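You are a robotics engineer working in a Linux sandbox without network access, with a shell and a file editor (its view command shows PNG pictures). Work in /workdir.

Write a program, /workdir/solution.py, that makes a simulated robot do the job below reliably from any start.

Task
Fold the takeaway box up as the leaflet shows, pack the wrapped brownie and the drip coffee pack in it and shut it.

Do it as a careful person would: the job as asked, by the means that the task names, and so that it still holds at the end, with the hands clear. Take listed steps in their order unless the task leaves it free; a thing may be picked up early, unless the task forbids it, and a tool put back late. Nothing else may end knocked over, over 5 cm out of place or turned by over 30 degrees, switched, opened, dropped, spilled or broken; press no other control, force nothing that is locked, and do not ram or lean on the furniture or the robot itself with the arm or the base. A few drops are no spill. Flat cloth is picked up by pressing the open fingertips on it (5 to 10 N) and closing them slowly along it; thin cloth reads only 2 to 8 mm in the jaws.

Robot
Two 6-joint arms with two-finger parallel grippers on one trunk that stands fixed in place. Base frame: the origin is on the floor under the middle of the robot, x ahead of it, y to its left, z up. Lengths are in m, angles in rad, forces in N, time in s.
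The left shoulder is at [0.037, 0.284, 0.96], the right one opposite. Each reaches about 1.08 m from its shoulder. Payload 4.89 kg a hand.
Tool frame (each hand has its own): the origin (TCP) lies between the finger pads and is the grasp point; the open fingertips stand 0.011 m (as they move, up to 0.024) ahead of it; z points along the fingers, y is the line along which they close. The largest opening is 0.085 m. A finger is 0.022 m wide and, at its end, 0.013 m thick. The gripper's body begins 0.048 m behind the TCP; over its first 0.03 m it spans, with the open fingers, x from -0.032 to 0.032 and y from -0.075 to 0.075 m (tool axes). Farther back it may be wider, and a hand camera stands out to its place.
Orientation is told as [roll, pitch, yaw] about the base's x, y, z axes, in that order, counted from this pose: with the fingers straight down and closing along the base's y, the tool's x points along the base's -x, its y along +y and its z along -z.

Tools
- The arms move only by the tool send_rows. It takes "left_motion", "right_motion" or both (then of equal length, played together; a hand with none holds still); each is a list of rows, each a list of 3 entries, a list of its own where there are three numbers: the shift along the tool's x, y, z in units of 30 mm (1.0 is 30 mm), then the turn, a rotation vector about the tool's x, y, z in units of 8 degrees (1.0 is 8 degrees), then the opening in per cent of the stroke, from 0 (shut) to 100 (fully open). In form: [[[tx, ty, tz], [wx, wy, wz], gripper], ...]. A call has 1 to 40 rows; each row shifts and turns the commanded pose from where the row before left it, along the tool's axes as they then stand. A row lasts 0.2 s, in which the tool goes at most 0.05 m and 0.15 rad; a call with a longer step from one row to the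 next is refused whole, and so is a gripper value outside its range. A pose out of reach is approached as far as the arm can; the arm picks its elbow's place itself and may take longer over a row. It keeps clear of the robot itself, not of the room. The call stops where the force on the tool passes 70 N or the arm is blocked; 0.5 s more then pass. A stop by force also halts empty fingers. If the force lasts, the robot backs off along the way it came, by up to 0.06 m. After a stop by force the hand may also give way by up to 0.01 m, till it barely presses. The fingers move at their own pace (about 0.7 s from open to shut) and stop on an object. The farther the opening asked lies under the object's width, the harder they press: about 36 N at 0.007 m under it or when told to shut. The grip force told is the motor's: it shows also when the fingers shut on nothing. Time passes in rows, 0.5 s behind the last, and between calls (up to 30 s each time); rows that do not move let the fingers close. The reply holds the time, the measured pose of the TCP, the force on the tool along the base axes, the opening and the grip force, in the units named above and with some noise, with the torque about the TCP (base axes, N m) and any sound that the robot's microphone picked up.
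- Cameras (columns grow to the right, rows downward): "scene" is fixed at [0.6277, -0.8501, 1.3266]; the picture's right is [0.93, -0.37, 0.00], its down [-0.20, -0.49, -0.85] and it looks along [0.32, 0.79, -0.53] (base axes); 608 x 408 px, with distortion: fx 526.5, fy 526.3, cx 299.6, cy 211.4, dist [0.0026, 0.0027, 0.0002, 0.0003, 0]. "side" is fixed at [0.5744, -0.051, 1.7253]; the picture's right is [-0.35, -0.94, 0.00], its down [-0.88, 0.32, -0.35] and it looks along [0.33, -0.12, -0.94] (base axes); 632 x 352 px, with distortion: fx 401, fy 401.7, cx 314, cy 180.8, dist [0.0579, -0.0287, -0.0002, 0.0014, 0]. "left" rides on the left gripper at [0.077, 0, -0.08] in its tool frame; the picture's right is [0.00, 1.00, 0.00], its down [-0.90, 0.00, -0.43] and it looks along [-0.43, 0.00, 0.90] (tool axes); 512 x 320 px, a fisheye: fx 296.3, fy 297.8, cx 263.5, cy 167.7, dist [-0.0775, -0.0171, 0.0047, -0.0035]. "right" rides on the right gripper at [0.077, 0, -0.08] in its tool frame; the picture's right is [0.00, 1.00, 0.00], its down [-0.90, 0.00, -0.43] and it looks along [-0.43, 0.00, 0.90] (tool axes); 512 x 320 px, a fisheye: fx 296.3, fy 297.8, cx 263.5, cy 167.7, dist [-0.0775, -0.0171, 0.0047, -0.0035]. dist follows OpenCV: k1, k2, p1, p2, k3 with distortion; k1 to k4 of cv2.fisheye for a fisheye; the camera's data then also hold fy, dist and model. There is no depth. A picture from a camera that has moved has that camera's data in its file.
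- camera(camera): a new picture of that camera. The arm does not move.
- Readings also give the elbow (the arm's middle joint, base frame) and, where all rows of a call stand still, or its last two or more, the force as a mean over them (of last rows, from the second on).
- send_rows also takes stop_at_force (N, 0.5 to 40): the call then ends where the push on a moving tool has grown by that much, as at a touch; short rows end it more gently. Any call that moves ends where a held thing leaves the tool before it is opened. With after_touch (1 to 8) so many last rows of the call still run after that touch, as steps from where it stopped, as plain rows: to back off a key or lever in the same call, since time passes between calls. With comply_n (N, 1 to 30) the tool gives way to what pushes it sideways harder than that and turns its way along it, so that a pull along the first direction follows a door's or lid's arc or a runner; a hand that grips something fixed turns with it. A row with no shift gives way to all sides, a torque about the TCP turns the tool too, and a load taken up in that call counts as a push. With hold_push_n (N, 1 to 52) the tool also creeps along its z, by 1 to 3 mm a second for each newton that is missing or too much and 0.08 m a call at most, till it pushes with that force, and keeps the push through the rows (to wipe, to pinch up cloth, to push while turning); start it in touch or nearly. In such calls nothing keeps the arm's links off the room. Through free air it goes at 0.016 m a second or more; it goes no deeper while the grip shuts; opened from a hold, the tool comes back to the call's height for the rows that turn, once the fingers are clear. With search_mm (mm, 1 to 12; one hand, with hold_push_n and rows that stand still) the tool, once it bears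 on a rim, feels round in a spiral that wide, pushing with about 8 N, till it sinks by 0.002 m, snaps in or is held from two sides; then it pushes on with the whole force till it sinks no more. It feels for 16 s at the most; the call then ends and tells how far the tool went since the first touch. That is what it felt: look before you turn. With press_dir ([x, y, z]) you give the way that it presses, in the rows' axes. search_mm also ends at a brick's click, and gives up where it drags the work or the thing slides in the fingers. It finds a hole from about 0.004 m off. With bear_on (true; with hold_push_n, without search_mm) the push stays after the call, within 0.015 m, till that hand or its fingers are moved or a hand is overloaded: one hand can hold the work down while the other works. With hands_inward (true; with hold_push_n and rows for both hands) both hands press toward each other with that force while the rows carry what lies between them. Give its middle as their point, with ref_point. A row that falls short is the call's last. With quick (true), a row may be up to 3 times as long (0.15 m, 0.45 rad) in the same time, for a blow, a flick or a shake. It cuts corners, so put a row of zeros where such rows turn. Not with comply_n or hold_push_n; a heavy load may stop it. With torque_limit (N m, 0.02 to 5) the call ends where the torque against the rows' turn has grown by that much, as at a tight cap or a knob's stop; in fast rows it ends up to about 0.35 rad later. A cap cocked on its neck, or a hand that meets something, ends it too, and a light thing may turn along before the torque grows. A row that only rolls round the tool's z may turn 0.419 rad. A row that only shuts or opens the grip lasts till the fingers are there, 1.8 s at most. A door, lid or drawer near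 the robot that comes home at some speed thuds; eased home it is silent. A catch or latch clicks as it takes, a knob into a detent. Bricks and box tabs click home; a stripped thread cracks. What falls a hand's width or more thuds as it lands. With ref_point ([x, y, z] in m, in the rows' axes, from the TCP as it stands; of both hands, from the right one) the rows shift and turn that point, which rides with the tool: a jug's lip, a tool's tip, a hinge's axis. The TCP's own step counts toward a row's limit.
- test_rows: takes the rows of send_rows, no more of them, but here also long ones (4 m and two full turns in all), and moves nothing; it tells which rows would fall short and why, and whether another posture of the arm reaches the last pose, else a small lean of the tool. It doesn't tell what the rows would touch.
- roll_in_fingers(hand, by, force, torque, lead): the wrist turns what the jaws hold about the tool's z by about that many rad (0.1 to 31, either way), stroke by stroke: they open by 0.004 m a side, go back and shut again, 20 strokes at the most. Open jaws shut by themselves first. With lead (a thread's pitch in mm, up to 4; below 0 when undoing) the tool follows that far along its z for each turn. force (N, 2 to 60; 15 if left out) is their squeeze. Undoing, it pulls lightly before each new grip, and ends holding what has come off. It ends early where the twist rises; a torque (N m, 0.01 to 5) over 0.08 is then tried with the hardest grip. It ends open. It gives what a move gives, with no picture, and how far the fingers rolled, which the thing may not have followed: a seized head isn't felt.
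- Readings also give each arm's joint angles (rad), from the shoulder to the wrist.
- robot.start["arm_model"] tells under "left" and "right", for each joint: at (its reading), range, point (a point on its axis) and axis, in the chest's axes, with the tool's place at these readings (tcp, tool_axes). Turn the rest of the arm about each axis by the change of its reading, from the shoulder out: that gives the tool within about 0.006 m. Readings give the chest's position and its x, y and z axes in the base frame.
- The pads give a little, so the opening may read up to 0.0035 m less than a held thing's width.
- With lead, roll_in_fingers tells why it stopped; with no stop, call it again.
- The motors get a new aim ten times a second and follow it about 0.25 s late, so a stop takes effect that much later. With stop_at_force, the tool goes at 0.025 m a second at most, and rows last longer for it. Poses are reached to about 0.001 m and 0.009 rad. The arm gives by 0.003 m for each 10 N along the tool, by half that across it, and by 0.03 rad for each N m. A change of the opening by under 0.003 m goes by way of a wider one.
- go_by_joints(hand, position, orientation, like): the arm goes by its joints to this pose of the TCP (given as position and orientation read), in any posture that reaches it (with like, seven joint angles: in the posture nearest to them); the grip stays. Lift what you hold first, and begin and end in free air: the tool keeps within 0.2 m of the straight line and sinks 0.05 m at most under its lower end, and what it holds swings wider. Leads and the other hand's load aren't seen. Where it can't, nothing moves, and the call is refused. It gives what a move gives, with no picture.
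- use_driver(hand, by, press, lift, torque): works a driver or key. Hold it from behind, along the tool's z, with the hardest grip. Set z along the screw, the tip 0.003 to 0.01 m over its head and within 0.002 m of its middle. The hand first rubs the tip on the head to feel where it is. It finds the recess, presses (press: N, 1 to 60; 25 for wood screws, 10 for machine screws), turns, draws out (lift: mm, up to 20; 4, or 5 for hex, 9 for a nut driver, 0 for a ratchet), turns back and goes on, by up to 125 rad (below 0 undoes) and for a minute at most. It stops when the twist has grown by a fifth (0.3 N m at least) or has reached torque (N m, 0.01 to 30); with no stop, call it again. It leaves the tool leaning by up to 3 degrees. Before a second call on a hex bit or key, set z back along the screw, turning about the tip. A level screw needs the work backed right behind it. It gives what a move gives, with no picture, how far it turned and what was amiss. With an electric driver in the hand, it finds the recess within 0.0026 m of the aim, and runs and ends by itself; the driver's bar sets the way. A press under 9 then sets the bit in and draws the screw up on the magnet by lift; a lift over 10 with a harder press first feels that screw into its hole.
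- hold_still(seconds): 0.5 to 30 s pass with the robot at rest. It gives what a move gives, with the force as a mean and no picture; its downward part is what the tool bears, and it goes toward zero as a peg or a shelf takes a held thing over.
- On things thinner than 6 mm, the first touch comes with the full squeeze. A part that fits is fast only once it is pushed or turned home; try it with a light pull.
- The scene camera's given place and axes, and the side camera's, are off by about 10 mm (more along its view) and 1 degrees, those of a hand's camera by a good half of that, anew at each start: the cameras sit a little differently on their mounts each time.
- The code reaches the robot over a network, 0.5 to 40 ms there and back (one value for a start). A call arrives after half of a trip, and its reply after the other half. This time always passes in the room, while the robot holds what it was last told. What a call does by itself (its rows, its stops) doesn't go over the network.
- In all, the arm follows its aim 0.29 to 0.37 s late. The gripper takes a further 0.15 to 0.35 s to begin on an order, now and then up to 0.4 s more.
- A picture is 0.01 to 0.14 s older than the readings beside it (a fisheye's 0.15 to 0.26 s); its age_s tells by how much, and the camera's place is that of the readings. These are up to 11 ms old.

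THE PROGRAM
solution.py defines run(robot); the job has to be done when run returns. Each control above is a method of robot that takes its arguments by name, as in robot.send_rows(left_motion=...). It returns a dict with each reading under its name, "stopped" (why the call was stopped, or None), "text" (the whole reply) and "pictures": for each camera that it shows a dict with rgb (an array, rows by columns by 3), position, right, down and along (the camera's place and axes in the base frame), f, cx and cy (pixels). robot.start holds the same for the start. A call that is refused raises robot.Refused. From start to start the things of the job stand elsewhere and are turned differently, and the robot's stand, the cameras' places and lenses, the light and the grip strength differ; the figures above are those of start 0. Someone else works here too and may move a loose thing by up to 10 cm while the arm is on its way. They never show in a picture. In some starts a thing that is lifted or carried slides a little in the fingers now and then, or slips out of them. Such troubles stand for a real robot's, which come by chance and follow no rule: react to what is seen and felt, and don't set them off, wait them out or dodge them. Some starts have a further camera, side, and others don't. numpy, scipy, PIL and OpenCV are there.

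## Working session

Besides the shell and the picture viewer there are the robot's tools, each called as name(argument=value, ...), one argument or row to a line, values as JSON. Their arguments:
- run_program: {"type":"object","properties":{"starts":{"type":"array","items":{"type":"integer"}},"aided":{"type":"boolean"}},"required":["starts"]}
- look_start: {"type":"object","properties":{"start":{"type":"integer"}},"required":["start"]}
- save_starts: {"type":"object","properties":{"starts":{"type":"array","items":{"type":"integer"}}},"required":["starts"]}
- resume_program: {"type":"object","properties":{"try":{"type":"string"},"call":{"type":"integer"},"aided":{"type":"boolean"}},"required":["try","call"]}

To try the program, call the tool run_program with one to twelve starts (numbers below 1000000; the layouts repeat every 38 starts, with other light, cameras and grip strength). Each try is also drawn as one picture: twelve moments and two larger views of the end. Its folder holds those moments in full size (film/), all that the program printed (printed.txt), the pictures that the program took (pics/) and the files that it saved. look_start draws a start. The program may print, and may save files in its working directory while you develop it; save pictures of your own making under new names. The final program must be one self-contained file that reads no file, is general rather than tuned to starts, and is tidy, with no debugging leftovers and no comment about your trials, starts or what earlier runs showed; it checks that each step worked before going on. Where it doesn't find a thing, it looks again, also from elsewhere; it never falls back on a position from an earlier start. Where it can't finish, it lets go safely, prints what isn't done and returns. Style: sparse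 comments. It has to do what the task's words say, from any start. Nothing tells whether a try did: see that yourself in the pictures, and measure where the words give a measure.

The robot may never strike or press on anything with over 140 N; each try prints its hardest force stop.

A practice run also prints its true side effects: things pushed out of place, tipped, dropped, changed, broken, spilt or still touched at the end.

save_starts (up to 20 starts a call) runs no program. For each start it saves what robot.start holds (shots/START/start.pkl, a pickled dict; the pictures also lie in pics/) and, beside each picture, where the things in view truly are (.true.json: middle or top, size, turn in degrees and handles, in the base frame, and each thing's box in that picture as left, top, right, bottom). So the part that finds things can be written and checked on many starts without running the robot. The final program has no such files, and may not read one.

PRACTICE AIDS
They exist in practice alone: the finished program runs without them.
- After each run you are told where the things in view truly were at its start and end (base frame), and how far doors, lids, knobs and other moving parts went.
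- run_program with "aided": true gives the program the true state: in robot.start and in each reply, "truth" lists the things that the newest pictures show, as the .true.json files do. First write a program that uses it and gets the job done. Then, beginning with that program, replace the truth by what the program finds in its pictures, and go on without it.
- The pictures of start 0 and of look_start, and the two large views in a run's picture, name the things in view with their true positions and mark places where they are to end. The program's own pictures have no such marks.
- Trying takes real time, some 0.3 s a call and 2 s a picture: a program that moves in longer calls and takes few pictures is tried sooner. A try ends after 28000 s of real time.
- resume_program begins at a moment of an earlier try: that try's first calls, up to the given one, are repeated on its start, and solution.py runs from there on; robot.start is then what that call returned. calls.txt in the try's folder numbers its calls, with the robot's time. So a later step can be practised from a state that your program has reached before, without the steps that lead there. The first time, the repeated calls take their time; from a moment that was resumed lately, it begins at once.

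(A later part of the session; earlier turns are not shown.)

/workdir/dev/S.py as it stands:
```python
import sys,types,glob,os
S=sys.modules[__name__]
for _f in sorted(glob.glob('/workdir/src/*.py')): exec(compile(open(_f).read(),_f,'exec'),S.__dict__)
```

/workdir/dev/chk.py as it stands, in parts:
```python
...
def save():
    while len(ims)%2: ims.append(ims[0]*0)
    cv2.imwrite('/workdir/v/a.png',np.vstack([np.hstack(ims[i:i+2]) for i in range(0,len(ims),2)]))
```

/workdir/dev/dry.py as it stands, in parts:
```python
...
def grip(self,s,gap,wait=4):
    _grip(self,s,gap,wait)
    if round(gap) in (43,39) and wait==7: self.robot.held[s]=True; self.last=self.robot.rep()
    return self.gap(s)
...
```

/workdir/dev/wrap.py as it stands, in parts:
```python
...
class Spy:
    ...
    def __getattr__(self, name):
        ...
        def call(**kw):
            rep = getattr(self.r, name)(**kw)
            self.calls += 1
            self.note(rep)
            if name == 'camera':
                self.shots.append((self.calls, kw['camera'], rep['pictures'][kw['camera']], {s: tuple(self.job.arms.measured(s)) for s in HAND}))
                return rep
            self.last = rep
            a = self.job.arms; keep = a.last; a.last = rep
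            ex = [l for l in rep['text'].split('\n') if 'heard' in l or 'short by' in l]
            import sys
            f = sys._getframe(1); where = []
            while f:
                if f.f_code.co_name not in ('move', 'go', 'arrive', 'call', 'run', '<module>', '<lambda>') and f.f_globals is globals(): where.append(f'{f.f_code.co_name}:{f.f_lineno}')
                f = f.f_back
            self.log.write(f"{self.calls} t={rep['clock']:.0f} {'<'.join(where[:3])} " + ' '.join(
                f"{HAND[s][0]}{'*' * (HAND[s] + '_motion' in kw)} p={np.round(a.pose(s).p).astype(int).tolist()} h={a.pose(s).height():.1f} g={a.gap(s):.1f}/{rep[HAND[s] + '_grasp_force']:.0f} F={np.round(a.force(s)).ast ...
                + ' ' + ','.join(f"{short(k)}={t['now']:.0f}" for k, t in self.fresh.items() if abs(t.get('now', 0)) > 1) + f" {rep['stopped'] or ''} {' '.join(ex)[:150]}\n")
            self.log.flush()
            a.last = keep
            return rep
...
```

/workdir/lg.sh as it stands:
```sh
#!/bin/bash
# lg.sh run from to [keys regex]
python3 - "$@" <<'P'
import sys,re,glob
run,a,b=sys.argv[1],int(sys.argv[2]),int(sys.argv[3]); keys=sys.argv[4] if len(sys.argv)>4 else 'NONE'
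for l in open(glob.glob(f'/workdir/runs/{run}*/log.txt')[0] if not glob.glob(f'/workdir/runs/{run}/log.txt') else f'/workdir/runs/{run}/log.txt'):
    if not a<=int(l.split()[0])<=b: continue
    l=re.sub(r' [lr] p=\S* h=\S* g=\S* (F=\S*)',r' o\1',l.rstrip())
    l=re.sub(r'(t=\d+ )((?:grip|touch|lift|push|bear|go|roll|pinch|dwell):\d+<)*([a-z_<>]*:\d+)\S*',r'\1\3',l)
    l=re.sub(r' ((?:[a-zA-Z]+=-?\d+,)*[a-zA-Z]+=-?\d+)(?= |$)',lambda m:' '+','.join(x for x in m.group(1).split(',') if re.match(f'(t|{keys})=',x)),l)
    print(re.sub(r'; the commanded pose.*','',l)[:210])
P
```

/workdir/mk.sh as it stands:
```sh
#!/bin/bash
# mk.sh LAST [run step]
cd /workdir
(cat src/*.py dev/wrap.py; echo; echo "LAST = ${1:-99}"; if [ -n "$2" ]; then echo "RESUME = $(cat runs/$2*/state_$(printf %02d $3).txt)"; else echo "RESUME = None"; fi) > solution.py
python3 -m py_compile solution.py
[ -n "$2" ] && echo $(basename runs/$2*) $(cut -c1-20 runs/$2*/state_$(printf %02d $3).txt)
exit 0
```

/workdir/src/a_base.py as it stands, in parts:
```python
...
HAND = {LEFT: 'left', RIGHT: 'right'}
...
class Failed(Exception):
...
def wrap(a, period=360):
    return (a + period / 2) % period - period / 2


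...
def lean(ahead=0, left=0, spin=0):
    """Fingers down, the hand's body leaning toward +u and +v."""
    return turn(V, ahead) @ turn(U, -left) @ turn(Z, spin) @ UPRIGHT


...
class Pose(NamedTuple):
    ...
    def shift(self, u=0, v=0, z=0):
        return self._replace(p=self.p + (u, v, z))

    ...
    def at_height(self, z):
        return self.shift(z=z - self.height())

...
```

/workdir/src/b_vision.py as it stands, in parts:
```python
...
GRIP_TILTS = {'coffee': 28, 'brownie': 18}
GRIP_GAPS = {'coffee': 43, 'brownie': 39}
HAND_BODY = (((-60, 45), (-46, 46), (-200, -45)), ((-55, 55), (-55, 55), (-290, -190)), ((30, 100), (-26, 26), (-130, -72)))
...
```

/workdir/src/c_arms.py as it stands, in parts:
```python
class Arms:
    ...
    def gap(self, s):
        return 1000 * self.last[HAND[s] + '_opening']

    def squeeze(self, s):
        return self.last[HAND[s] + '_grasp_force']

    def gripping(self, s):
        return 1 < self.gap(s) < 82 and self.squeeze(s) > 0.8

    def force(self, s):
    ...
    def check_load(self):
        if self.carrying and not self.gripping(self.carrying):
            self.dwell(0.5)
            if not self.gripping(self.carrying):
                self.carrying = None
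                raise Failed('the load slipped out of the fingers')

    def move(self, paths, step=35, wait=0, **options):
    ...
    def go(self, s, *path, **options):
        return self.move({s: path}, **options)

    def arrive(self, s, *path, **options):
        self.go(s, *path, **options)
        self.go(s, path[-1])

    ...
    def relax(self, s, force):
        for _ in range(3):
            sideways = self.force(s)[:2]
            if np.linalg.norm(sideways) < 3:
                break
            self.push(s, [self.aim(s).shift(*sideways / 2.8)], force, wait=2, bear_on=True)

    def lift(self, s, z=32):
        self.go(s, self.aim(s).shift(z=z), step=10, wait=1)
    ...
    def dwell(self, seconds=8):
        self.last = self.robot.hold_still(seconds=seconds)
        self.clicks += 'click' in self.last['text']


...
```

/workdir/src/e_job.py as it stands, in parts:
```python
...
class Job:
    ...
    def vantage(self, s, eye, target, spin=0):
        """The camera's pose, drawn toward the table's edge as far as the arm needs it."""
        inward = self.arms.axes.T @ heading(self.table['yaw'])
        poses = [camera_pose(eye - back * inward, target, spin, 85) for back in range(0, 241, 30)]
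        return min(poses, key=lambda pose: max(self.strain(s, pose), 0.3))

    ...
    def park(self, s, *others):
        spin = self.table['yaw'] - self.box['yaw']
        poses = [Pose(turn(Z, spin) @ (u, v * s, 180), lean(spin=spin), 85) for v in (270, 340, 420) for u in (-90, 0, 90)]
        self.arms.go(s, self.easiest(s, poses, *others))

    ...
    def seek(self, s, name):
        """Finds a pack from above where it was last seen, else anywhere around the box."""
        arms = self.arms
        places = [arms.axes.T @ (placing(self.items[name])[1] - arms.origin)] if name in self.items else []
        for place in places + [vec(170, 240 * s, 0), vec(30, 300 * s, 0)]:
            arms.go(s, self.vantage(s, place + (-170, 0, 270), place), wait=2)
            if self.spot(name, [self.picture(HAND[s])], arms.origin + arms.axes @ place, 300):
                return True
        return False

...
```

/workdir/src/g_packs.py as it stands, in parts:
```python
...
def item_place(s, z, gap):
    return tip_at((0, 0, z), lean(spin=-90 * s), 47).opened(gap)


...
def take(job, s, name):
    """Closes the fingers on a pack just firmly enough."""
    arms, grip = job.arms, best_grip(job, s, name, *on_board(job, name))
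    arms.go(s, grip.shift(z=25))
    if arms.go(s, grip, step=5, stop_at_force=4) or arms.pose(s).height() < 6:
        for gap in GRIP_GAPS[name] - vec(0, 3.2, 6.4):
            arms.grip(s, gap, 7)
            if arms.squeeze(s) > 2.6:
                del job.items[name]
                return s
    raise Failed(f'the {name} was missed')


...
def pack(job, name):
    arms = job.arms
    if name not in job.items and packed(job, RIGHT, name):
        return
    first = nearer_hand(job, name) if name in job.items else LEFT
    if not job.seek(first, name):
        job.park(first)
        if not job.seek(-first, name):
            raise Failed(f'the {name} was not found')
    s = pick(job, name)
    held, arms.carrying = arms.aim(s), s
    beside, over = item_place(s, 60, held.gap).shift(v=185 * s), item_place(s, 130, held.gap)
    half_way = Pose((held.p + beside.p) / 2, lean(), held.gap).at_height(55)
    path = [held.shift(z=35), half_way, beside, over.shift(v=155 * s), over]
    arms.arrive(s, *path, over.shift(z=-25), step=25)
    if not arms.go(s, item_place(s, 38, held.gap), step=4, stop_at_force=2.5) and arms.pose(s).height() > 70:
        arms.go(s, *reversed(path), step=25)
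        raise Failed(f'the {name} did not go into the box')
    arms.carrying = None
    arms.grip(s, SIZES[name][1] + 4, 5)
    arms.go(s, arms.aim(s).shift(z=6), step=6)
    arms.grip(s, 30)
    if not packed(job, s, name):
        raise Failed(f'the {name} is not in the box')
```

run_program(
  starts=[7,9,13],
  aided=true,
)

```text
start 7: the program ran to its end; ended at 93 s after 48 calls; force stops 0; side effects: brownie broken; picture: runs/077_start7/film.png
truly, at the start (base frame, m): takeaway box middle [0.757, -0.005, 0.749], turned -70.0 degrees; wrapped brownie middle [0.834, 0.246, 0.756], turned -16.0 degrees; takeaway box inside top [0.761, -0.004, 0.751], turned -70.0 degrees; drip coffee pack middle [0.865, -0.306, 0.756], turned -132.0 degrees; takeaway box left inner wall middle [0.695, 0.166, 0.749], turned to -0.0 degrees (shut 90.0, open 0.0); takeaway box left wall top middle [0.706, 0.136, 0.749], turned to -0.0 degrees (shut 90.0, open 0.0); takeaway box left outer wall middle [0.717, 0.105, 0.749], turned to 0.0 degrees (shut 90.0, open 0.0); takeaway box left front ear middle [0.655, 0.068, 0.749], turned to -0.0 degrees (shut 90.0, open 0.0); takeaway box left back ear middle [0.789, 0.117, 0.749], turned to 0.0 degrees (shut 90.0, open 0.0); takeaway box left lid wing middle [0.859, 0.136, 0.749], turned to 0.0 degrees (shut 90.0, open 0.0); takeaway box front wall middle [0.689, -0.03, 0.749], turned to 0.0 degrees (shut 90.0, open 0.0); takeaway box back wall middle [0.826, 0.02, 0.749], turned to -0.0 degrees (shut 90.0, open 0.0)
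truly, at the end (base frame, m): takeaway box middle [0.757, -0.005, 0.749], turned -70.0 degrees; wrapped brownie middle [0.836, 0.246, 0.756], turned -17.0 degrees; takeaway box inside top [0.761, -0.004, 0.751], turned -70.0 degrees; drip coffee pack middle [0.865, -0.306, 0.756], turned -132.0 degrees; takeaway box left inner wall middle [0.695, 0.166, 0.749], turned to 0.0 degrees (shut 90.0, open 0.0); takeaway box right front ear middle [0.725, -0.127, 0.749], turned to -0.0 degrees (shut 90.0, open 0.0); takeaway box left wall top middle [0.706, 0.136, 0.749], turned to 0.0 degrees (shut 90.0, open 0.0); takeaway box right inner wall middle [0.819, -0.176, 0.749], turned to 0.0 degrees (shut 90.0, open 0.0); takeaway box right wall top middle [0.808, -0.146, 0.749], turned to 0.0 degrees (shut 90.0, open 0.0); takeaway box right outer wall middle [0.797, -0.115, 0.749], turned to -0.0 degrees (shut 90.0, open 0.0); takeaway box left outer wall middle [0.717, 0.105, 0.749], turned to -0.0 degrees (shut 90.0, open 0.0); takeaway box left front ear middle [0.655, 0.068, 0.749], turned to -0.0 degrees (shut 90.0, open 0.0); takeaway box front wall middle [0.689, -0.03, 0.749], turned to 0.0 degrees (shut 90.0, open 0.0); takeaway box left back ear middle [0.789, 0.117, 0.749], turned to -0.0 degrees (shut 90.0, open 0.0); takeaway box right back ear middle [0.859, -0.078, 0.749], turned to 0.0 degrees (shut 90.0, open 0.0); box board middle [0.835, -0.04, 0.744], turned -90.0 degrees
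truly, parts that move: takeaway box left inner wall turns from 90 (shut) to 0 (open) degrees: -0 at the start, -0 to -0 on the way, 0 at the end; takeaway box left wall top turns from 90 (shut) to 0 (open) degrees: -0 at the start, -0 to -0 on the way, 0 at the end; takeaway box left outer wall turns from 90 (shut) to 0 (open) degrees: 0 at the start, 0 to 0 on the way, -0 at the end; takeaway box left front ear turns from 90 (shut) to 0 (open) degrees: -0 at the start, -0 to -0 on the way, -0 at the end; takeaway box left back ear turns from 90 (shut) to 0 (open) degrees: 0 at the start, 0 to 0 on the way, -0 at the end; takeaway box left lid wing turns from 90 (shut) to 0 (open) degrees: 0 at the start, 0 to 0 on the way, 0 at the end; takeaway box front wall turns from 90 (shut) to 0 (open) degrees: 0 at the start, 0 to 0 on the way, 0 at the end; takeaway box back wall turns from 90 (shut) to 0 (open) degrees: -0 at the start, -0 to -0 on the way, -0 at the end
[(53.199999999999996, 0.1), (50.2, 50.2, [0.0, 0.1], 2, 53.1), (47.1, 46.9, [0.0, 0.1], 2, 57.5), (44, 45.3, [0.6, 1.1], 2, 62.2), (40.9, 41.7, [2.3, 1.3], 2, 66.4), (37.8, 38.5, [1.7, 1.4], 2, 71.1), (34.7, 34.8, [1.5, 1.6], 3, 77.5), (31.6, 32.2, [1.2, 1.2], 4, 84.7)]

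start 9: the program ran to its end; ended at 81 s after 43 calls; force stops 0; side effects: brownie broken; picture: runs/077_start9/film.png
truly, at the start (base frame, m): takeaway box middle [0.743, 0.062, 0.749], turned -89.0 degrees; wrapped brownie middle [0.857, 0.238, 0.756], turned -18.0 degrees; takeaway box inside top [0.747, 0.062, 0.751], turned -89.0 degrees; drip coffee pack middle [0.94, -0.194, 0.756], turned -95.0 degrees; takeaway box left front ear middle [0.67, 0.165, 0.749], turned to -0.0 degrees (shut 90.0, open 0.0); takeaway box left inner wall middle [0.741, 0.243, 0.749], turned to -0.0 degrees (shut 90.0, open 0.0); takeaway box left wall top middle [0.741, 0.212, 0.749], turned to -0.0 degrees (shut 90.0, open 0.0); takeaway box right front ear middle [0.673, -0.043, 0.749], turned to -0.0 degrees (shut 90.0, open 0.0); takeaway box left outer wall middle [0.741, 0.179, 0.749], turned to 0.0 degrees (shut 90.0, open 0.0); takeaway box right inner wall middle [0.745, -0.12, 0.749], turned to -0.0 degrees (shut 90.0, open 0.0); takeaway box right wall top middle [0.745, -0.088, 0.749], turned to -0.0 degrees (shut 90.0, open 0.0); takeaway box right outer wall middle [0.744, -0.056, 0.749], turned to 0.0 degrees (shut 90.0, open 0.0); takeaway box front wall middle [0.67, 0.061, 0.749], turned to 0.0 degrees (shut 90.0, open 0.0); takeaway box left back ear middle [0.813, 0.166, 0.749], turned to 0.0 degrees (shut 90.0, open 0.0); takeaway box right back ear middle [0.815, -0.041, 0.749], turned to 0.0 degrees (shut 90.0, open 0.0); takeaway box left lid wing middle [0.885, 0.161, 0.749], turned to 0.0 degrees (shut 90.0, open 0.0)
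truly, at the end (base frame, m): takeaway box middle [0.743, 0.062, 0.749], turned -89.0 degrees; wrapped brownie middle [0.857, 0.238, 0.756], turned -19.0 degrees; takeaway box inside top [0.747, 0.062, 0.751], turned -89.0 degrees; drip coffee pack middle [0.94, -0.194, 0.756], turned -95.0 degrees; takeaway box left inner wall middle [0.741, 0.243, 0.749], turned to 0.0 degrees (shut 90.0, open 0.0); takeaway box left wall top middle [0.741, 0.212, 0.749], turned to 0.0 degrees (shut 90.0, open 0.0); takeaway box left outer wall middle [0.741, 0.179, 0.749], turned to -0.0 degrees (shut 90.0, open 0.0); takeaway box left back ear middle [0.813, 0.166, 0.749], turned to -0.0 degrees (shut 90.0, open 0.0); takeaway box right inner wall middle [0.745, -0.12, 0.749], turned to 0.0 degrees (shut 90.0, open 0.0); takeaway box right wall top middle [0.745, -0.088, 0.749], turned to 0.0 degrees (shut 90.0, open 0.0); takeaway box left front ear middle [0.67, 0.165, 0.749], turned to -0.0 degrees (shut 90.0, open 0.0); takeaway box left lid wing middle [0.885, 0.161, 0.749], turned to 0.0 degrees (shut 90.0, open 0.0); takeaway box right front ear middle [0.673, -0.043, 0.749], turned to -0.0 degrees (shut 90.0, open 0.0); takeaway box right outer wall middle [0.744, -0.056, 0.749], turned to -0.0 degrees (shut 90.0, open 0.0); takeaway box back wall middle [0.816, 0.063, 0.749], turned to -0.0 degrees (shut 90.0, open 0.0); box board middle [0.828, 0.063, 0.744], turned -89.0 degrees
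truly, parts that move: takeaway box left front ear turns from 90 (shut) to 0 (open) degrees: -0 at the start, -0 to -0 on the way, -0 at the end; takeaway box left inner wall turns from 90 (shut) to 0 (open) degrees: -0 at the start, -0 to -0 on the way, 0 at the end; takeaway box left wall top turns from 90 (shut) to 0 (open) degrees: -0 at the start, -0 to -0 on the way, 0 at the end; takeaway box right front ear turns from 90 (shut) to 0 (open) degrees: -0 at the start, -0 to -0 on the way, -0 at the end; takeaway box left outer wall turns from 90 (shut) to 0 (open) degrees: 0 at the start, 0 to 0 on the way, -0 at the end; takeaway box right inner wall turns from 90 (shut) to 0 (open) degrees: -0 at the start, -0 to -0 on the way, 0 at the end; takeaway box right wall top turns from 90 (shut) to 0 (open) degrees: -0 at the start, -0 to -0 on the way, 0 at the end; takeaway box right outer wall turns from 90 (shut) to 0 (open) degrees: 0 at the start, 0 to 0 on the way, -0 at the end
[(52.8, 0.0), (50.2, 50.5, [0.0, 0.0], 2, 49.4), (47.1, 48.0, [0.1, 0.1], 2, 54.3), (44, 44.3, [1.4, 0.4], 3, 59.0), (40.9, 41.2, [2.1, 2.3], 3, 63.6), (37.8, 38.7, [4.3, 4.1], 2, 68.2), (34.7, 36.2, [6.3, 6.2], 2, 72.3), (31.6, 34.3, [8.7, 8.2], 2, 76.1)]

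start 13: the program ran to its end; ended at 87 s after 42 calls; force stops 0; side effects: brownie broken; picture: runs/077_start13/film.png
truly, at the start (base frame, m): takeaway box middle [0.793, -0.139, 0.749], turned -91.0 degrees; wrapped brownie middle [0.886, 0.155, 0.756], turned -86.0 degrees; takeaway box inside top [0.797, -0.139, 0.751], turned -91.0 degrees; drip coffee pack middle [0.993, -0.352, 0.756], turned -73.0 degrees; takeaway box right front ear middle [0.72, -0.242, 0.749], turned to -0.0 degrees (shut 90.0, open 0.0); takeaway box right inner wall middle [0.79, -0.32, 0.749], turned to -0.0 degrees (shut 90.0, open 0.0); takeaway box right wall top middle [0.79, -0.289, 0.749], turned to -0.0 degrees (shut 90.0, open 0.0); takeaway box right outer wall middle [0.791, -0.257, 0.749], turned to 0.0 degrees (shut 90.0, open 0.0); takeaway box front wall middle [0.72, -0.138, 0.749], turned to 0.0 degrees (shut 90.0, open 0.0); takeaway box right back ear middle [0.862, -0.244, 0.749], turned to 0.0 degrees (shut 90.0, open 0.0); takeaway box left front ear middle [0.724, -0.034, 0.749], turned to -0.0 degrees (shut 90.0, open 0.0); takeaway box left inner wall middle [0.796, 0.042, 0.749], turned to -0.0 degrees (shut 90.0, open 0.0); takeaway box left wall top middle [0.796, 0.011, 0.749], turned to -0.0 degrees (shut 90.0, open 0.0); takeaway box back wall middle [0.866, -0.141, 0.749], turned to -0.0 degrees (shut 90.0, open 0.0); takeaway box left outer wall middle [0.795, -0.022, 0.749], turned to 0.0 degrees (shut 90.0, open 0.0); box board middle [0.878, -0.141, 0.744], turned -91.0 degrees
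truly, at the end (base frame, m): takeaway box middle [0.793, -0.139, 0.749], turned -91.0 degrees; wrapped brownie middle [0.888, 0.155, 0.756], turned -88.0 degrees; takeaway box inside top [0.797, -0.139, 0.751], turned -91.0 degrees; drip coffee pack middle [0.993, -0.352, 0.756], turned -73.0 degrees; takeaway box right inner wall middle [0.79, -0.32, 0.749], turned to 0.0 degrees (shut 90.0, open 0.0); takeaway box left inner wall middle [0.796, 0.042, 0.749], turned to 0.0 degrees (shut 90.0, open 0.0); takeaway box right wall top middle [0.79, -0.289, 0.749], turned to 0.0 degrees (shut 90.0, open 0.0); takeaway box right front ear middle [0.72, -0.242, 0.749], turned to -0.0 degrees (shut 90.0, open 0.0); takeaway box left wall top middle [0.796, 0.011, 0.749], turned to 0.0 degrees (shut 90.0, open 0.0); takeaway box right outer wall middle [0.791, -0.257, 0.749], turned to -0.0 degrees (shut 90.0, open 0.0); takeaway box left outer wall middle [0.795, -0.022, 0.749], turned to -0.0 degrees (shut 90.0, open 0.0); takeaway box left back ear middle [0.866, -0.037, 0.749], turned to -0.0 degrees (shut 90.0, open 0.0); takeaway box left front ear middle [0.724, -0.034, 0.749], turned to -0.0 degrees (shut 90.0, open 0.0); takeaway box right back ear middle [0.862, -0.244, 0.749], turned to 0.0 degrees (shut 90.0, open 0.0); takeaway box left lid wing middle [0.939, -0.044, 0.749], turned to 0.0 degrees (shut 90.0, open 0.0); takeaway box front wall middle [0.72, -0.138, 0.749], turned to 0.0 degrees (shut 90.0, open 0.0)
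truly, parts that move: takeaway box right front ear turns from 90 (shut) to 0 (open) degrees: -0 at the start, -0 to -0 on the way, -0 at the end; takeaway box right inner wall turns from 90 (shut) to 0 (open) degrees: -0 at the start, -0 to -0 on the way, 0 at the end; takeaway box right wall top turns from 90 (shut) to 0 (open) degrees: -0 at the start, -0 to -0 on the way, 0 at the end; takeaway box right outer wall turns from 90 (shut) to 0 (open) degrees: 0 at the start, 0 to 0 on the way, -0 at the end; takeaway box front wall turns from 90 (shut) to 0 (open) degrees: 0 at the start, 0 to 0 on the way, 0 at the end; takeaway box right back ear turns from 90 (shut) to 0 (open) degrees: 0 at the start, 0 to 0 on the way, 0 at the end; takeaway box left front ear turns from 90 (shut) to 0 (open) degrees: -0 at the start, -0 to -0 on the way, -0 at the end; takeaway box left inner wall turns from 90 (shut) to 0 (open) degrees: -0 at the start, -0 to -0 on the way, 0 at the end
[(53.1, 0.0), (50.2, 51.4, [0.0, 0.0], 2, 50.5), (47.1, 47.3, [0.1, 0.2], 2, 55.0), (44, 44.3, [1.4, 1.1], 3, 59.5), (40.9, 41.3, [1.8, 1.7], 2, 64.4), (37.8, 39.2, [3.8, 3.9], 2, 73.7), (34.7, 36.6, [7.3, 7.0], 2, 77.7), (31.6, 33.2, [8.6, 9.5], 2, 81.4)]
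```

```bash
cd /workdir; for n in 7 9 13; do echo == $n; ./lg.sh 077_start$n 22 50 | grep -v "oF.*oF" | sed -E 's/experiment:[0-9]+ //; s/oF=\S*//; s/stopped in //' | cut -c1-120; done; python3 - <<'E'
import sys; sys.path[:0]=['/workdir/dev']
from spotlib import *
ims=[]
for r in ('077_start7','077_start9','077_start13'):
    p=sorted(glob.glob(f'runs/{r}/pics/*left.png'))[-1]; ims.append(tools.Image.open(p).convert('RGB').crop((166,60,366,260)).resize((400,400),3))
W=tools.Image.new('RGB',(1200,400))
for k,i in enumerate(ims): W.paste(i,(400*k,0))
W.save('v/dent.png')
E
```

```text
== 7
22 t=44 l* p=[156,211,51] h=33.5 g=75.0/0 F=[0,0,0] 
23 t=46 l* p=[156,211,25] h=8.1 g=75.0/0 F=[-1,0,0] 
24 t=48 l* p=[156,211,25] h=2.6 g=53.2/0 F=[1,0,0] 
25 t=52 l* p=[156,211,25] h=2.1 g=50.2/0 F=[0,1,0] 
27 t=56 l* p=[156,211,25] h=1.5 g=46.9/0 F=[1,1,1] 
29 t=61 l* p=[156,211,25] h=0.5 g=44.9/1 F=[0,0,0] 
31 t=65 l* p=[156,211,26] h=1.4 g=41.7/2 F=[-1,-1,1] 
33 t=70 l* p=[156,211,25] h=0.7 g=38.5/2 F=[0,0,-1] 
35 t=75 l* p=[156,211,25] h=0.3 g=36.9/1 F=[0,0,-1]   row 10 (left hand): the held thing left the tool
36 t=76 l* p=[156,211,25] h=0.4 g=34.8/2 F=[1,0,1] 
38 t=81 l* p=[156,211,25] h=-0.4 g=33.4/4 F=[0,0,0]   row 10 (left hand): the held thing left the tool
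39 t=83 l* p=[156,212,25] h=-0.2 g=32.2/2 F=[0,1,1]   row 1 (left hand): the held thing left the tool
40 t=84 l* p=[156,212,25] h=-0.2 g=32.2/1 F=[1,0,1] 
42 t=87 l* p=[156,212,25] h=6.4 g=70.1/0 F=[0,0,1] 
43 t=89 seek:829 l* p=[75,209,201] h=188.3 g=85.2/0 F=[0,0,0] 
45 t=91 seek:829 l* p=[86,240,201] h=188.4 g=85.2/0 F=[1,1,0] 
47 t=93 seek:829 l* p=[-54,300,199] h=186.9 g=85.2/0 F=[0,-1,0] 
== 9
22 t=42 l* p=[110,177,50] h=33.2 g=75.3/0 F=[0,0,0] 
23 t=43 l* p=[110,177,26] h=9.1 g=75.3/0 F=[0,-1,0] 
24 t=46 l* p=[110,177,26] h=3.5 g=52.8/0 F=[-1,0,0] 
25 t=48 l* p=[110,177,26] h=3.0 g=50.5/0 F=[0,-1,0] 
27 t=53 l* p=[110,177,26] h=2.6 g=48.0/0 F=[0,0,0] 
29 t=57 l* p=[110,177,26] h=2.0 g=44.3/1 F=[-1,0,0]   row 8 (left hand): the held thing left the tool
30 t=58 l* p=[110,177,26] h=2.0 g=44.3/1 F=[-1,0,1] 
32 t=62 l* p=[110,177,26] h=1.0 g=41.2/2 F=[-1,-1,0]   row 10 (left hand): the held thing left the tool
33 t=63 l* p=[110,177,26] h=1.0 g=41.2/2 F=[0,1,-1] 
35 t=67 l* p=[110,177,27] h=2.0 g=38.7/4 F=[0,0,-1] 
37 t=71 l* p=[110,177,27] h=2.0 g=36.2/6 F=[1,0,2] 
39 t=75 l* p=[110,177,27] h=2.0 g=34.3/9 F=[0,-1,3] 
41 t=78 l* p=[110,177,26] h=7.4 g=69.9/0 F=[0,0,0] 
42 t=81 seek:829 l* p=[31,175,200] h=187.9 g=84.9/0 F=[0,-1,0] 
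== 13
22 t=42 l* p=[88,304,51] h=34.0 g=75.2/0 F=[0,0,0] 
23 t=44 l* p=[89,303,26] h=9.1 g=75.2/0 F=[-1,0,0] 
24 t=46 l* p=[89,303,26] h=3.5 g=53.1/0 F=[0,-1,0] 
25 t=50 l* p=[89,303,26] h=3.2 g=51.4/0 F=[0,0,0] 
27 t=54 l* p=[89,303,26] h=2.5 g=47.3/0 F=[0,0,0] 
29 t=58 l* p=[89,303,26] h=2.5 g=45.5/6 F=[-1,0,0]   row 9 (left hand): the held thing left the tool
30 t=58 l* p=[88,303,26] h=1.7 g=44.3/1 F=[0,-1,0] 
32 t=63 l* p=[88,303,26] h=1.7 g=41.3/2 F=[1,0,0] 
34 t=73 l* p=[88,303,26] h=1.6 g=39.2/4 F=[1,-1,3] 
36 t=77 l* p=[88,303,27] h=1.8 g=36.6/7 F=[0,-1,3] 
38 t=80 l* p=[88,304,27] h=1.7 g=33.2/9 F=[1,0,3] 
40 t=84 l* p=[88,303,26] h=7.4 g=70.9/0 F=[0,0,1] 
41 t=87 seek:829 l* p=[5,298,199] h=187.3 g=85.2/0 F=[0,0,0] 
```

View /workdir/v/dent.png

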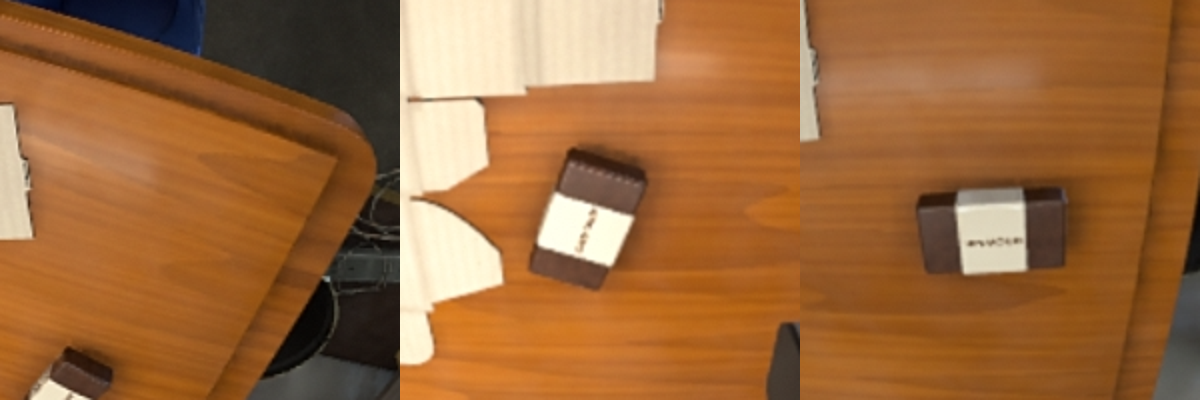

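```bash
cd /workdir; python3 - <<'E'
p='src/g_packs.py'; t=open(p).read()
t=t.replace('''    """Closes the fingers on a pack just firmly enough."""''','''    """Closes the fingers no farther than it takes to hold the pack, for the brownie dents."""''')
t=t.replace("            if arms.squeeze(s) > 2.6:","            if arms.gripping(s):")
old=t[t.index("    beside, over = item_place(s, 60"):t.index("    if not arms.go(s, item_place(s, 38")]
new='''    beside, over = item_place(s, 60, held.gap).shift(-28, 185 * s), item_place(s, CARRY_HEIGHTS[name], held.gap)
    half_way = Pose((held.p + beside.p) / 2, lean(), held.gap).at_height(55)
    path = [held.shift(z=35), half_way, beside, over.shift(-28, 155 * s), over.shift(u=-28), over]
    arms.arrive(s, *path, step=25)
'''
t=t.replace(old,new); open(p,'w').write(t)
p='src/c_arms.py'; t=open(p).read()
t=t.replace('''    def squeeze(self, s):
        return self.last[HAND[s] + '_grasp_force']

    def gripping(self, s):
        return 1 < self.gap(s) < 82 and self.squeeze(s) > 0.8
''','''    def gripping(self, s):
        return 1 < self.gap(s) < 82 and self.last[HAND[s] + '_grasp_force'] > 0.45
''')
t=t.replace('''        if self.carrying and not self.gripping(self.carrying):
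            self.dwell(0.5)
            if not self.gripping(self.carrying):
                self.carrying = None
                raise Failed('the load slipped out of the fingers')
''','''        for _ in range(3):
            if not self.carrying or self.gripping(self.carrying):
                return
            self.dwell(0.5)
        self.carrying = None
        raise Failed('the load slipped out of the fingers')
''')
open(p,'w').write(t)
p='src/b_vision.py'; t=open(p).read()
t=t.replace("GRIP_GAPS = {'coffee': 43, 'brownie': 39}","GRIP_GAPS = {'coffee': 43, 'brownie': 39.5}\nCARRY_HEIGHTS = {'coffee': 108, 'brownie': 95}")
open(p,'w').write(t)
p='dev/dry.py'; t=open(p).read()
t=t.replace("round(gap) in (43,39)","gap in (43,39.5)")
open(p,'w').write(t)
p='dev/wrap.py'; t=open(p).read()
t=t.replace("_grasp_force']:.0f}","_grasp_force']:.1f}")
open(p,'w').write(t)
E
grep -n "GRIP_GAPS\|CARRY_H" src/*.py; sed -n '/^def pack(/,/is not in the box/p' src/g_packs.py; time (seq 0 37 | xargs -P 2 -n 19 python3 dev/dry.py > /tmp/dry.txt); grep -c . /tmp/dry.txt; grep -B1 FAILED /tmp/dry.txt; awk '/strain/{split($0,a,"strain "); split(a[2],b," "); if (b[1]>2.5||b[3]<20) print last, $0} /^start/{last=$2}' /tmp/dry.txt
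```

```text
src/b_vision.py:4:GRIP_GAPS = {'coffee': 43, 'brownie': 39.5}
src/b_vision.py:5:CARRY_HEIGHTS = {'coffee': 108, 'brownie': 95}
src/g_packs.py:69:        for gap in GRIP_GAPS[name] - vec(0, 3.2, 6.4):
src/g_packs.py:122:    beside, over = item_place(s, 60, held.gap).shift(-28, 185 * s), item_place(s, CARRY_HEIGHTS[name], held.gap)
def pack(job, name):
    arms = job.arms
    if name not in job.items and packed(job, RIGHT, name):
        return
    first = nearer_hand(job, name) if name in job.items else LEFT
    if not job.seek(first, name):
        job.park(first)
        if not job.seek(-first, name):
            raise Failed(f'the {name} was not found')
    s = pick(job, name)
    held, arms.carrying = arms.aim(s), s
    beside, over = item_place(s, 60, held.gap).shift(-28, 185 * s), item_place(s, CARRY_HEIGHTS[name], held.gap)
    half_way = Pose((held.p + beside.p) / 2, lean(), held.gap).at_height(55)
    path = [held.shift(z=35), half_way, beside, over.shift(-28, 155 * s), over.shift(u=-28), over]
    arms.arrive(s, *path, step=25)
    if not arms.go(s, item_place(s, 38, held.gap), step=4, stop_at_force=2.5) and arms.pose(s).height() > 70:
        arms.go(s, *reversed(path), step=25)
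        raise Failed(f'the {name} did not go into the box')
    arms.carrying = None
    arms.grip(s, SIZES[name][1] + 4, 5)
    arms.go(s, arms.aim(s).shift(z=6), step=6)
    arms.grip(s, 30)
    if not packed(job, s, name):
        raise Failed(f'the {name} is not in the box')
42
real	1m26.310s
user	2m45.424s
sys	0m4.380s
```

```bash
cd /workdir; python3 - <<'E'
p='src/e_job.py'; t=open(p).read()
t=t.replace('''            arms.go(s, self.vantage(s, place + (-170, 0, 270), place), wait=2)
''','''            view = self.vantage(s, place + (-170, 0, 270), place)
            self.park(-s, view)
            arms.go(s, view, wait=2)
''')
open(p,'w').write(t)
p='src/g_packs.py'; t=open(p).read()
t=t.replace('''    if not job.seek(first, name):
        job.park(first)
        if not job.seek(-first, name):
            raise Failed(f'the {name} was not found')
''','''    if not (job.seek(first, name) or job.seek(-first, name)):
        raise Failed(f'the {name} was not found')
''')
open(p,'w').write(t)
E
python3 dev/dry.py 1 8 | cut -c1-200; ./mk.sh
```

```text
start 1 9s calls 401 sim 875 shove cof [46, -66] | shove bro [-14, 53] | lift the lid:[130, 20],-50T | fold the left ea:[82, -60],4T | fold the right e:[82, 40],-8T | fold the flap:[106, 40],28W | fol
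     lift the lid shove:60 (-1,) strain 1.9 clear 111 ('hand', 'elbow')
     lift the lid park:64 (1,) strain 1.9 clear 64 ('hand', 'elbow')
     fold the flap fold_flap:169 (1,) strain 2.1 clear 182 ('hand', 'w2')
     swing the lid over press:211 (1,) strain 1.5 clear 367 ('hand', 'w2')
     square the box press:211 (1,) strain 1.5 clear 378 ('hand', 'w2')
start 8 4s calls 322 sim 757 shove cof [80, 0] | lift the lid:[118, -60],-14T | fold the flap:[94, -60],4W
```

run_program(
  starts=[39,42,3,5,6,9,11,14,18,20,22,23],
  aided=true,
)

```text
start 39: the program ran to its end; ended at 1083 s after 569 calls; force stops 0; side effects: none; picture: runs/078_start39/film.png
truly, at the start (base frame, m): takeaway box middle [0.629, -0.205, 0.749], turned -45.0 degrees; wrapped brownie middle [0.475, 0.031, 0.756], turned 77.0 degrees; takeaway box inside top [0.632, -0.202, 0.751], turned -45.0 degrees; drip coffee pack middle [0.917, -0.178, 0.756], turned -150.0 degrees; takeaway box left inner wall middle [0.501, -0.077, 0.749], turned to -0.0 degrees (shut 90.0, open 0.0); takeaway box left wall top middle [0.523, -0.099, 0.749], turned to -0.0 degrees (shut 90.0, open 0.0); takeaway box left outer wall middle [0.546, -0.122, 0.749], turned to 0.0 degrees (shut 90.0, open 0.0); takeaway box left back ear middle [0.606, -0.081, 0.749], turned to 0.0 degrees (shut 90.0, open 0.0); takeaway box right front ear middle [0.652, -0.329, 0.749], turned to -0.0 degrees (shut 90.0, open 0.0); takeaway box left front ear middle [0.505, -0.182, 0.749], turned to -0.0 degrees (shut 90.0, open 0.0); takeaway box front wall middle [0.578, -0.257, 0.749], turned to 0.0 degrees (shut 90.0, open 0.0); takeaway box left lid wing middle [0.662, -0.034, 0.749], turned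 to 0.0 degrees (shut 90.0, open 0.0); takeaway box right outer wall middle [0.712, -0.288, 0.749], turned to 0.0 degrees (shut 90.0, open 0.0); takeaway box right wall top middle [0.735, -0.311, 0.749], turned to -0.0 degrees (shut 90.0, open 0.0); takeaway box right inner wall middle [0.757, -0.333, 0.749], turned to -0.0 degrees (shut 90.0, open 0.0); charging bay middle [0.629, 0.219, 1.318], turned -45.0 degrees
truly, at the end (base frame, m): takeaway box middle [0.563, -0.186, 0.749], turned -72.0 degrees; wrapped brownie middle [0.563, -0.187, 0.775], turned 109.0 degrees; takeaway box inside top [0.567, -0.185, 0.751], turned -72.0 degrees; drip coffee pack middle [0.566, -0.196, 0.759], turned -71.0 degrees; takeaway box right wall top middle [0.59, -0.267, 0.808], turned to 85.0 degrees (shut 90.0, open 0.0); takeaway box right lid wing middle [0.589, -0.257, 0.785], turned to 94.2 degrees (shut 90.0, open 0.0); takeaway box right outer wall middle [0.591, -0.27, 0.779], turned to 89.5 degrees (shut 90.0, open 0.0); takeaway box right front ear middle [0.566, -0.275, 0.777], turned to 89.3 degrees (shut 90.0, open 0.0); takeaway box right inner wall middle [0.589, -0.263, 0.78], turned to 94.2 degrees (shut 90.0, open 0.0); takeaway box right back ear middle [0.613, -0.259, 0.776], turned to 89.3 degrees (shut 90.0, open 0.0); takeaway box lid middle [0.563, -0.186, 0.805], turned to 91.7 degrees (shut 90.0, open 0.0); takeaway box front wall middle [0.521, -0.2, 0.778], turned to 89.1 degrees (shut 90.0, open 0.0); takeaway box tuck flap middle [0.524, -0.199, 0.778], turned to 87.9 degrees (shut 90.0, open 0.0); takeaway box back wall middle [0.604, -0.172, 0.779], turned to 91.3 degrees (shut 90.0, open 0.0); takeaway box left front ear middle [0.512, -0.114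, 0.777], turned to 89.5 degrees (shut 90.0, open 0.0); takeaway box left wall top middle [0.536, -0.105, 0.808], turned to 83.6 degrees (shut 90.0, open 0.0)
truly, parts that move: takeaway box left inner wall turns from 90 (shut) to 0 (open) degrees: -0 at the start, -0.2 to 110.1 on the way, 95.6 at the end; takeaway box left wall top turns from 90 (shut) to 0 (open) degrees: -0 at the start, -0.1 to 98.4 on the way, 83.6 at the end; takeaway box left outer wall turns from 90 (shut) to 0 (open) degrees: 0 at the start, -0.1 to 90.5 on the way, 89.6 at the end; takeaway box left back ear turns from 90 (shut) to 0 (open) degrees: 0 at the start, -77.9 to 149.4 on the way, 89.3 at the end; takeaway box right front ear turns from 90 (shut) to 0 (open) degrees: -0 at the start, -67.7 to 154.7 on the way, 89.3 at the end; takeaway box left front ear turns from 90 (shut) to 0 (open) degrees: -0 at the start, -72.2 to 154.3 on the way, 89.5 at the end; takeaway box front wall turns from 90 (shut) to 0 (open) degrees: 0 at the start, 0 to 159.1 on the way, 89.1 at the end; takeaway box left lid wing turns from 90 (shut) to 0 (open) degrees: 0 at the start, 0 to 154.7 on the way, 90.9 at the end
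real 2207 sim 1082.6

start 42: the program ran to its end; ended at 990 s after 502 calls; force stops 0; side effects: none; picture: runs/078_start42/film.png
truly, at the start (base frame, m): takeaway box middle [0.7, -0.134, 0.749], turned -45.0 degrees; wrapped brownie middle [0.652, 0.173, 0.756], turned 13.0 degrees; takeaway box inside top [0.703, -0.132, 0.751], turned -45.0 degrees; drip coffee pack middle [0.974, -0.124, 0.756], turned 54.0 degrees; takeaway box right front ear middle [0.723, -0.258, 0.749], turned to -0.0 degrees (shut 90.0, open 0.0); takeaway box left inner wall middle [0.572, -0.006, 0.749], turned to -0.0 degrees (shut 90.0, open 0.0); takeaway box right inner wall middle [0.828, -0.263, 0.749], turned to -0.0 degrees (shut 90.0, open 0.0); takeaway box right wall top middle [0.806, -0.24, 0.749], turned to -0.0 degrees (shut 90.0, open 0.0); takeaway box right outer wall middle [0.783, -0.217, 0.749], turned to 0.0 degrees (shut 90.0, open 0.0); takeaway box front wall middle [0.649, -0.186, 0.749], turned to 0.0 degrees (shut 90.0, open 0.0); takeaway box left wall top middle [0.594, -0.028, 0.749], turned to -0.0 degrees (shut 90.0, open 0.0); takeaway box left outer wall middle [0.617, -0.051, 0.749], turned to 0.0 degrees (shut 90.0, open 0.0); charging bay middle [0.7, 0.29, 1.318], turned -45.0 degrees; takeaway box left back ear middle [0.677, -0.011, 0.749], turned to 0.0 degrees (shut 90.0, open 0.0); takeaway box right back ear middle [0.824, -0.157, 0.749], turned to 0.0 degrees (shut 90.0, open 0.0); charging bay middle [0.742, 0.247, 1.318], turned -45.0 degrees
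truly, at the end (base frame, m): takeaway box middle [0.598, -0.076, 0.749], turned -65.0 degrees; wrapped brownie middle [0.597, -0.077, 0.775], turned -64.0 degrees; takeaway box inside top [0.602, -0.075, 0.751], turned -65.0 degrees; drip coffee pack middle [0.602, -0.086, 0.759], turned 116.0 degrees; takeaway box right wall top middle [0.634, -0.154, 0.808], turned to 84.1 degrees (shut 90.0, open 0.0); takeaway box right lid wing middle [0.632, -0.144, 0.785], turned to 92.7 degrees (shut 90.0, open 0.0); takeaway box right outer wall middle [0.635, -0.157, 0.779], turned to 89.5 degrees (shut 90.0, open 0.0); takeaway box right inner wall middle [0.632, -0.15, 0.78], turned to 95.1 degrees (shut 90.0, open 0.0); takeaway box right front ear middle [0.611, -0.164, 0.777], turned to 89.3 degrees (shut 90.0, open 0.0); takeaway box right back ear middle [0.656, -0.143, 0.777], turned to 89.3 degrees (shut 90.0, open 0.0); takeaway box lid middle [0.599, -0.076, 0.805], turned to 92.3 degrees (shut 90.0, open 0.0); takeaway box front wall middle [0.558, -0.095, 0.778], turned to 89.8 degrees (shut 90.0, open 0.0); takeaway box tuck flap middle [0.561, -0.094, 0.777], turned to 87.1 degrees (shut 90.0, open 0.0); takeaway box back wall middle [0.638, -0.058, 0.779], turned to 90.7 degrees (shut 90.0, open 0.0); takeaway box left wall top middle [0.562, 0.001, 0.808], turned to 83.3 degrees (shut 90.0, open 0.0); takeaway box left front ear middle [0.539, -0.01, 0.777], turned to 89.6 degrees (shut 90.0, open 0.0)
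truly, parts that move: takeaway box right front ear turns from 90 (shut) to 0 (open) degrees: -0 at the start, -67.5 to 152.7 on the way, 89.3 at the end; takeaway box left inner wall turns from 90 (shut) to 0 (open) degrees: -0 at the start, -0.1 to 109.5 on the way, 96 at the end; takeaway box right inner wall turns from 90 (shut) to 0 (open) degrees: -0 at the start, -0.5 to 108.1 on the way, 95.1 at the end; takeaway box right wall top turns from 90 (shut) to 0 (open) degrees: -0 at the start, -0.3 to 98 on the way, 84.1 at the end; takeaway box right outer wall turns from 90 (shut) to 0 (open) degrees: 0 at the start, -0.1 to 90.5 on the way, 89.5 at the end; takeaway box front wall turns from 90 (shut) to 0 (open) degrees: 0 at the start, 0 to 159.4 on the way, 89.8 at the end; takeaway box left wall top turns from 90 (shut) to 0 (open) degrees: -0 at the start, -0.1 to 99 on the way, 83.3 at the end; takeaway box left outer wall turns from 90 (shut) to 0 (open) degrees: 0 at the start, -0.1 to 90.5 on the way, 89.6 at the end
real 2075 sim 990.0

start 3: the program ran to its end; ended at 898 s after 444 calls; force stops 0; side effects: none; picture: runs/078_start3/film.png
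truly, at the start (base frame, m): takeaway box middle [0.749, -0.042, 0.749], turned -90.0 degrees; wrapped brownie middle [0.93, 0.197, 0.756], turned -26.0 degrees; takeaway box inside top [0.753, -0.042, 0.751], turned -90.0 degrees; drip coffee pack middle [0.842, -0.31, 0.756], turned 5.0 degrees; takeaway box right inner wall middle [0.749, -0.224, 0.749], turned to -0.0 degrees (shut 90.0, open 0.0); takeaway box right wall top middle [0.749, -0.192, 0.749], turned to -0.0 degrees (shut 90.0, open 0.0); takeaway box right front ear middle [0.678, -0.146, 0.749], turned to -0.0 degrees (shut 90.0, open 0.0); takeaway box right outer wall middle [0.749, -0.16, 0.749], turned to 0.0 degrees (shut 90.0, open 0.0); takeaway box right back ear middle [0.82, -0.146, 0.749], turned to 0.0 degrees (shut 90.0, open 0.0)
truly, at the end (base frame, m): takeaway box middle [0.699, -0.045, 0.749], turned -87.0 degrees; wrapped brownie middle [0.699, -0.039, 0.775], turned -87.0 degrees; takeaway box inside top [0.703, -0.044, 0.751], turned -87.0 degrees; drip coffee pack middle [0.699, -0.055, 0.759], turned 93.0 degrees; takeaway box right wall top middle [0.704, -0.13, 0.808], turned to 83.9 degrees (shut 90.0, open 0.0); takeaway box right lid wing middle [0.706, -0.12, 0.785], turned to 92.8 degrees (shut 90.0, open 0.0); takeaway box right outer wall middle [0.704, -0.133, 0.779], turned to 89.5 degrees (shut 90.0, open 0.0); takeaway box right front ear middle [0.679, -0.131, 0.777], turned to 89.3 degrees (shut 90.0, open 0.0); takeaway box right inner wall middle [0.704, -0.126, 0.78], turned to 95.4 degrees (shut 90.0, open 0.0); takeaway box right back ear middle [0.729, -0.128, 0.776], turned to 89.3 degrees (shut 90.0, open 0.0); takeaway box lid middle [0.7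, -0.045, 0.806], turned to 91.0 degrees (shut 90.0, open 0.0); takeaway box tuck flap middle [0.658, -0.047, 0.779], turned to 88.6 degrees (shut 90.0, open 0.0); takeaway box front wall middle [0.655, -0.047, 0.778], turned to 89.2 degrees (shut 90.0, open 0.0); takeaway box back wall middle [0.743, -0.042, 0.779], turned to 91.2 degrees (shut 90.0, open 0.0); takeaway box left wall top middle [0.694, 0.04, 0.808], turned to 83.1 degrees (shut 90.0, open 0.0); takeaway box left front ear middle [0.669, 0.039, 0.777], turned to 89.4 degrees (shut 90.0, open 0.0)
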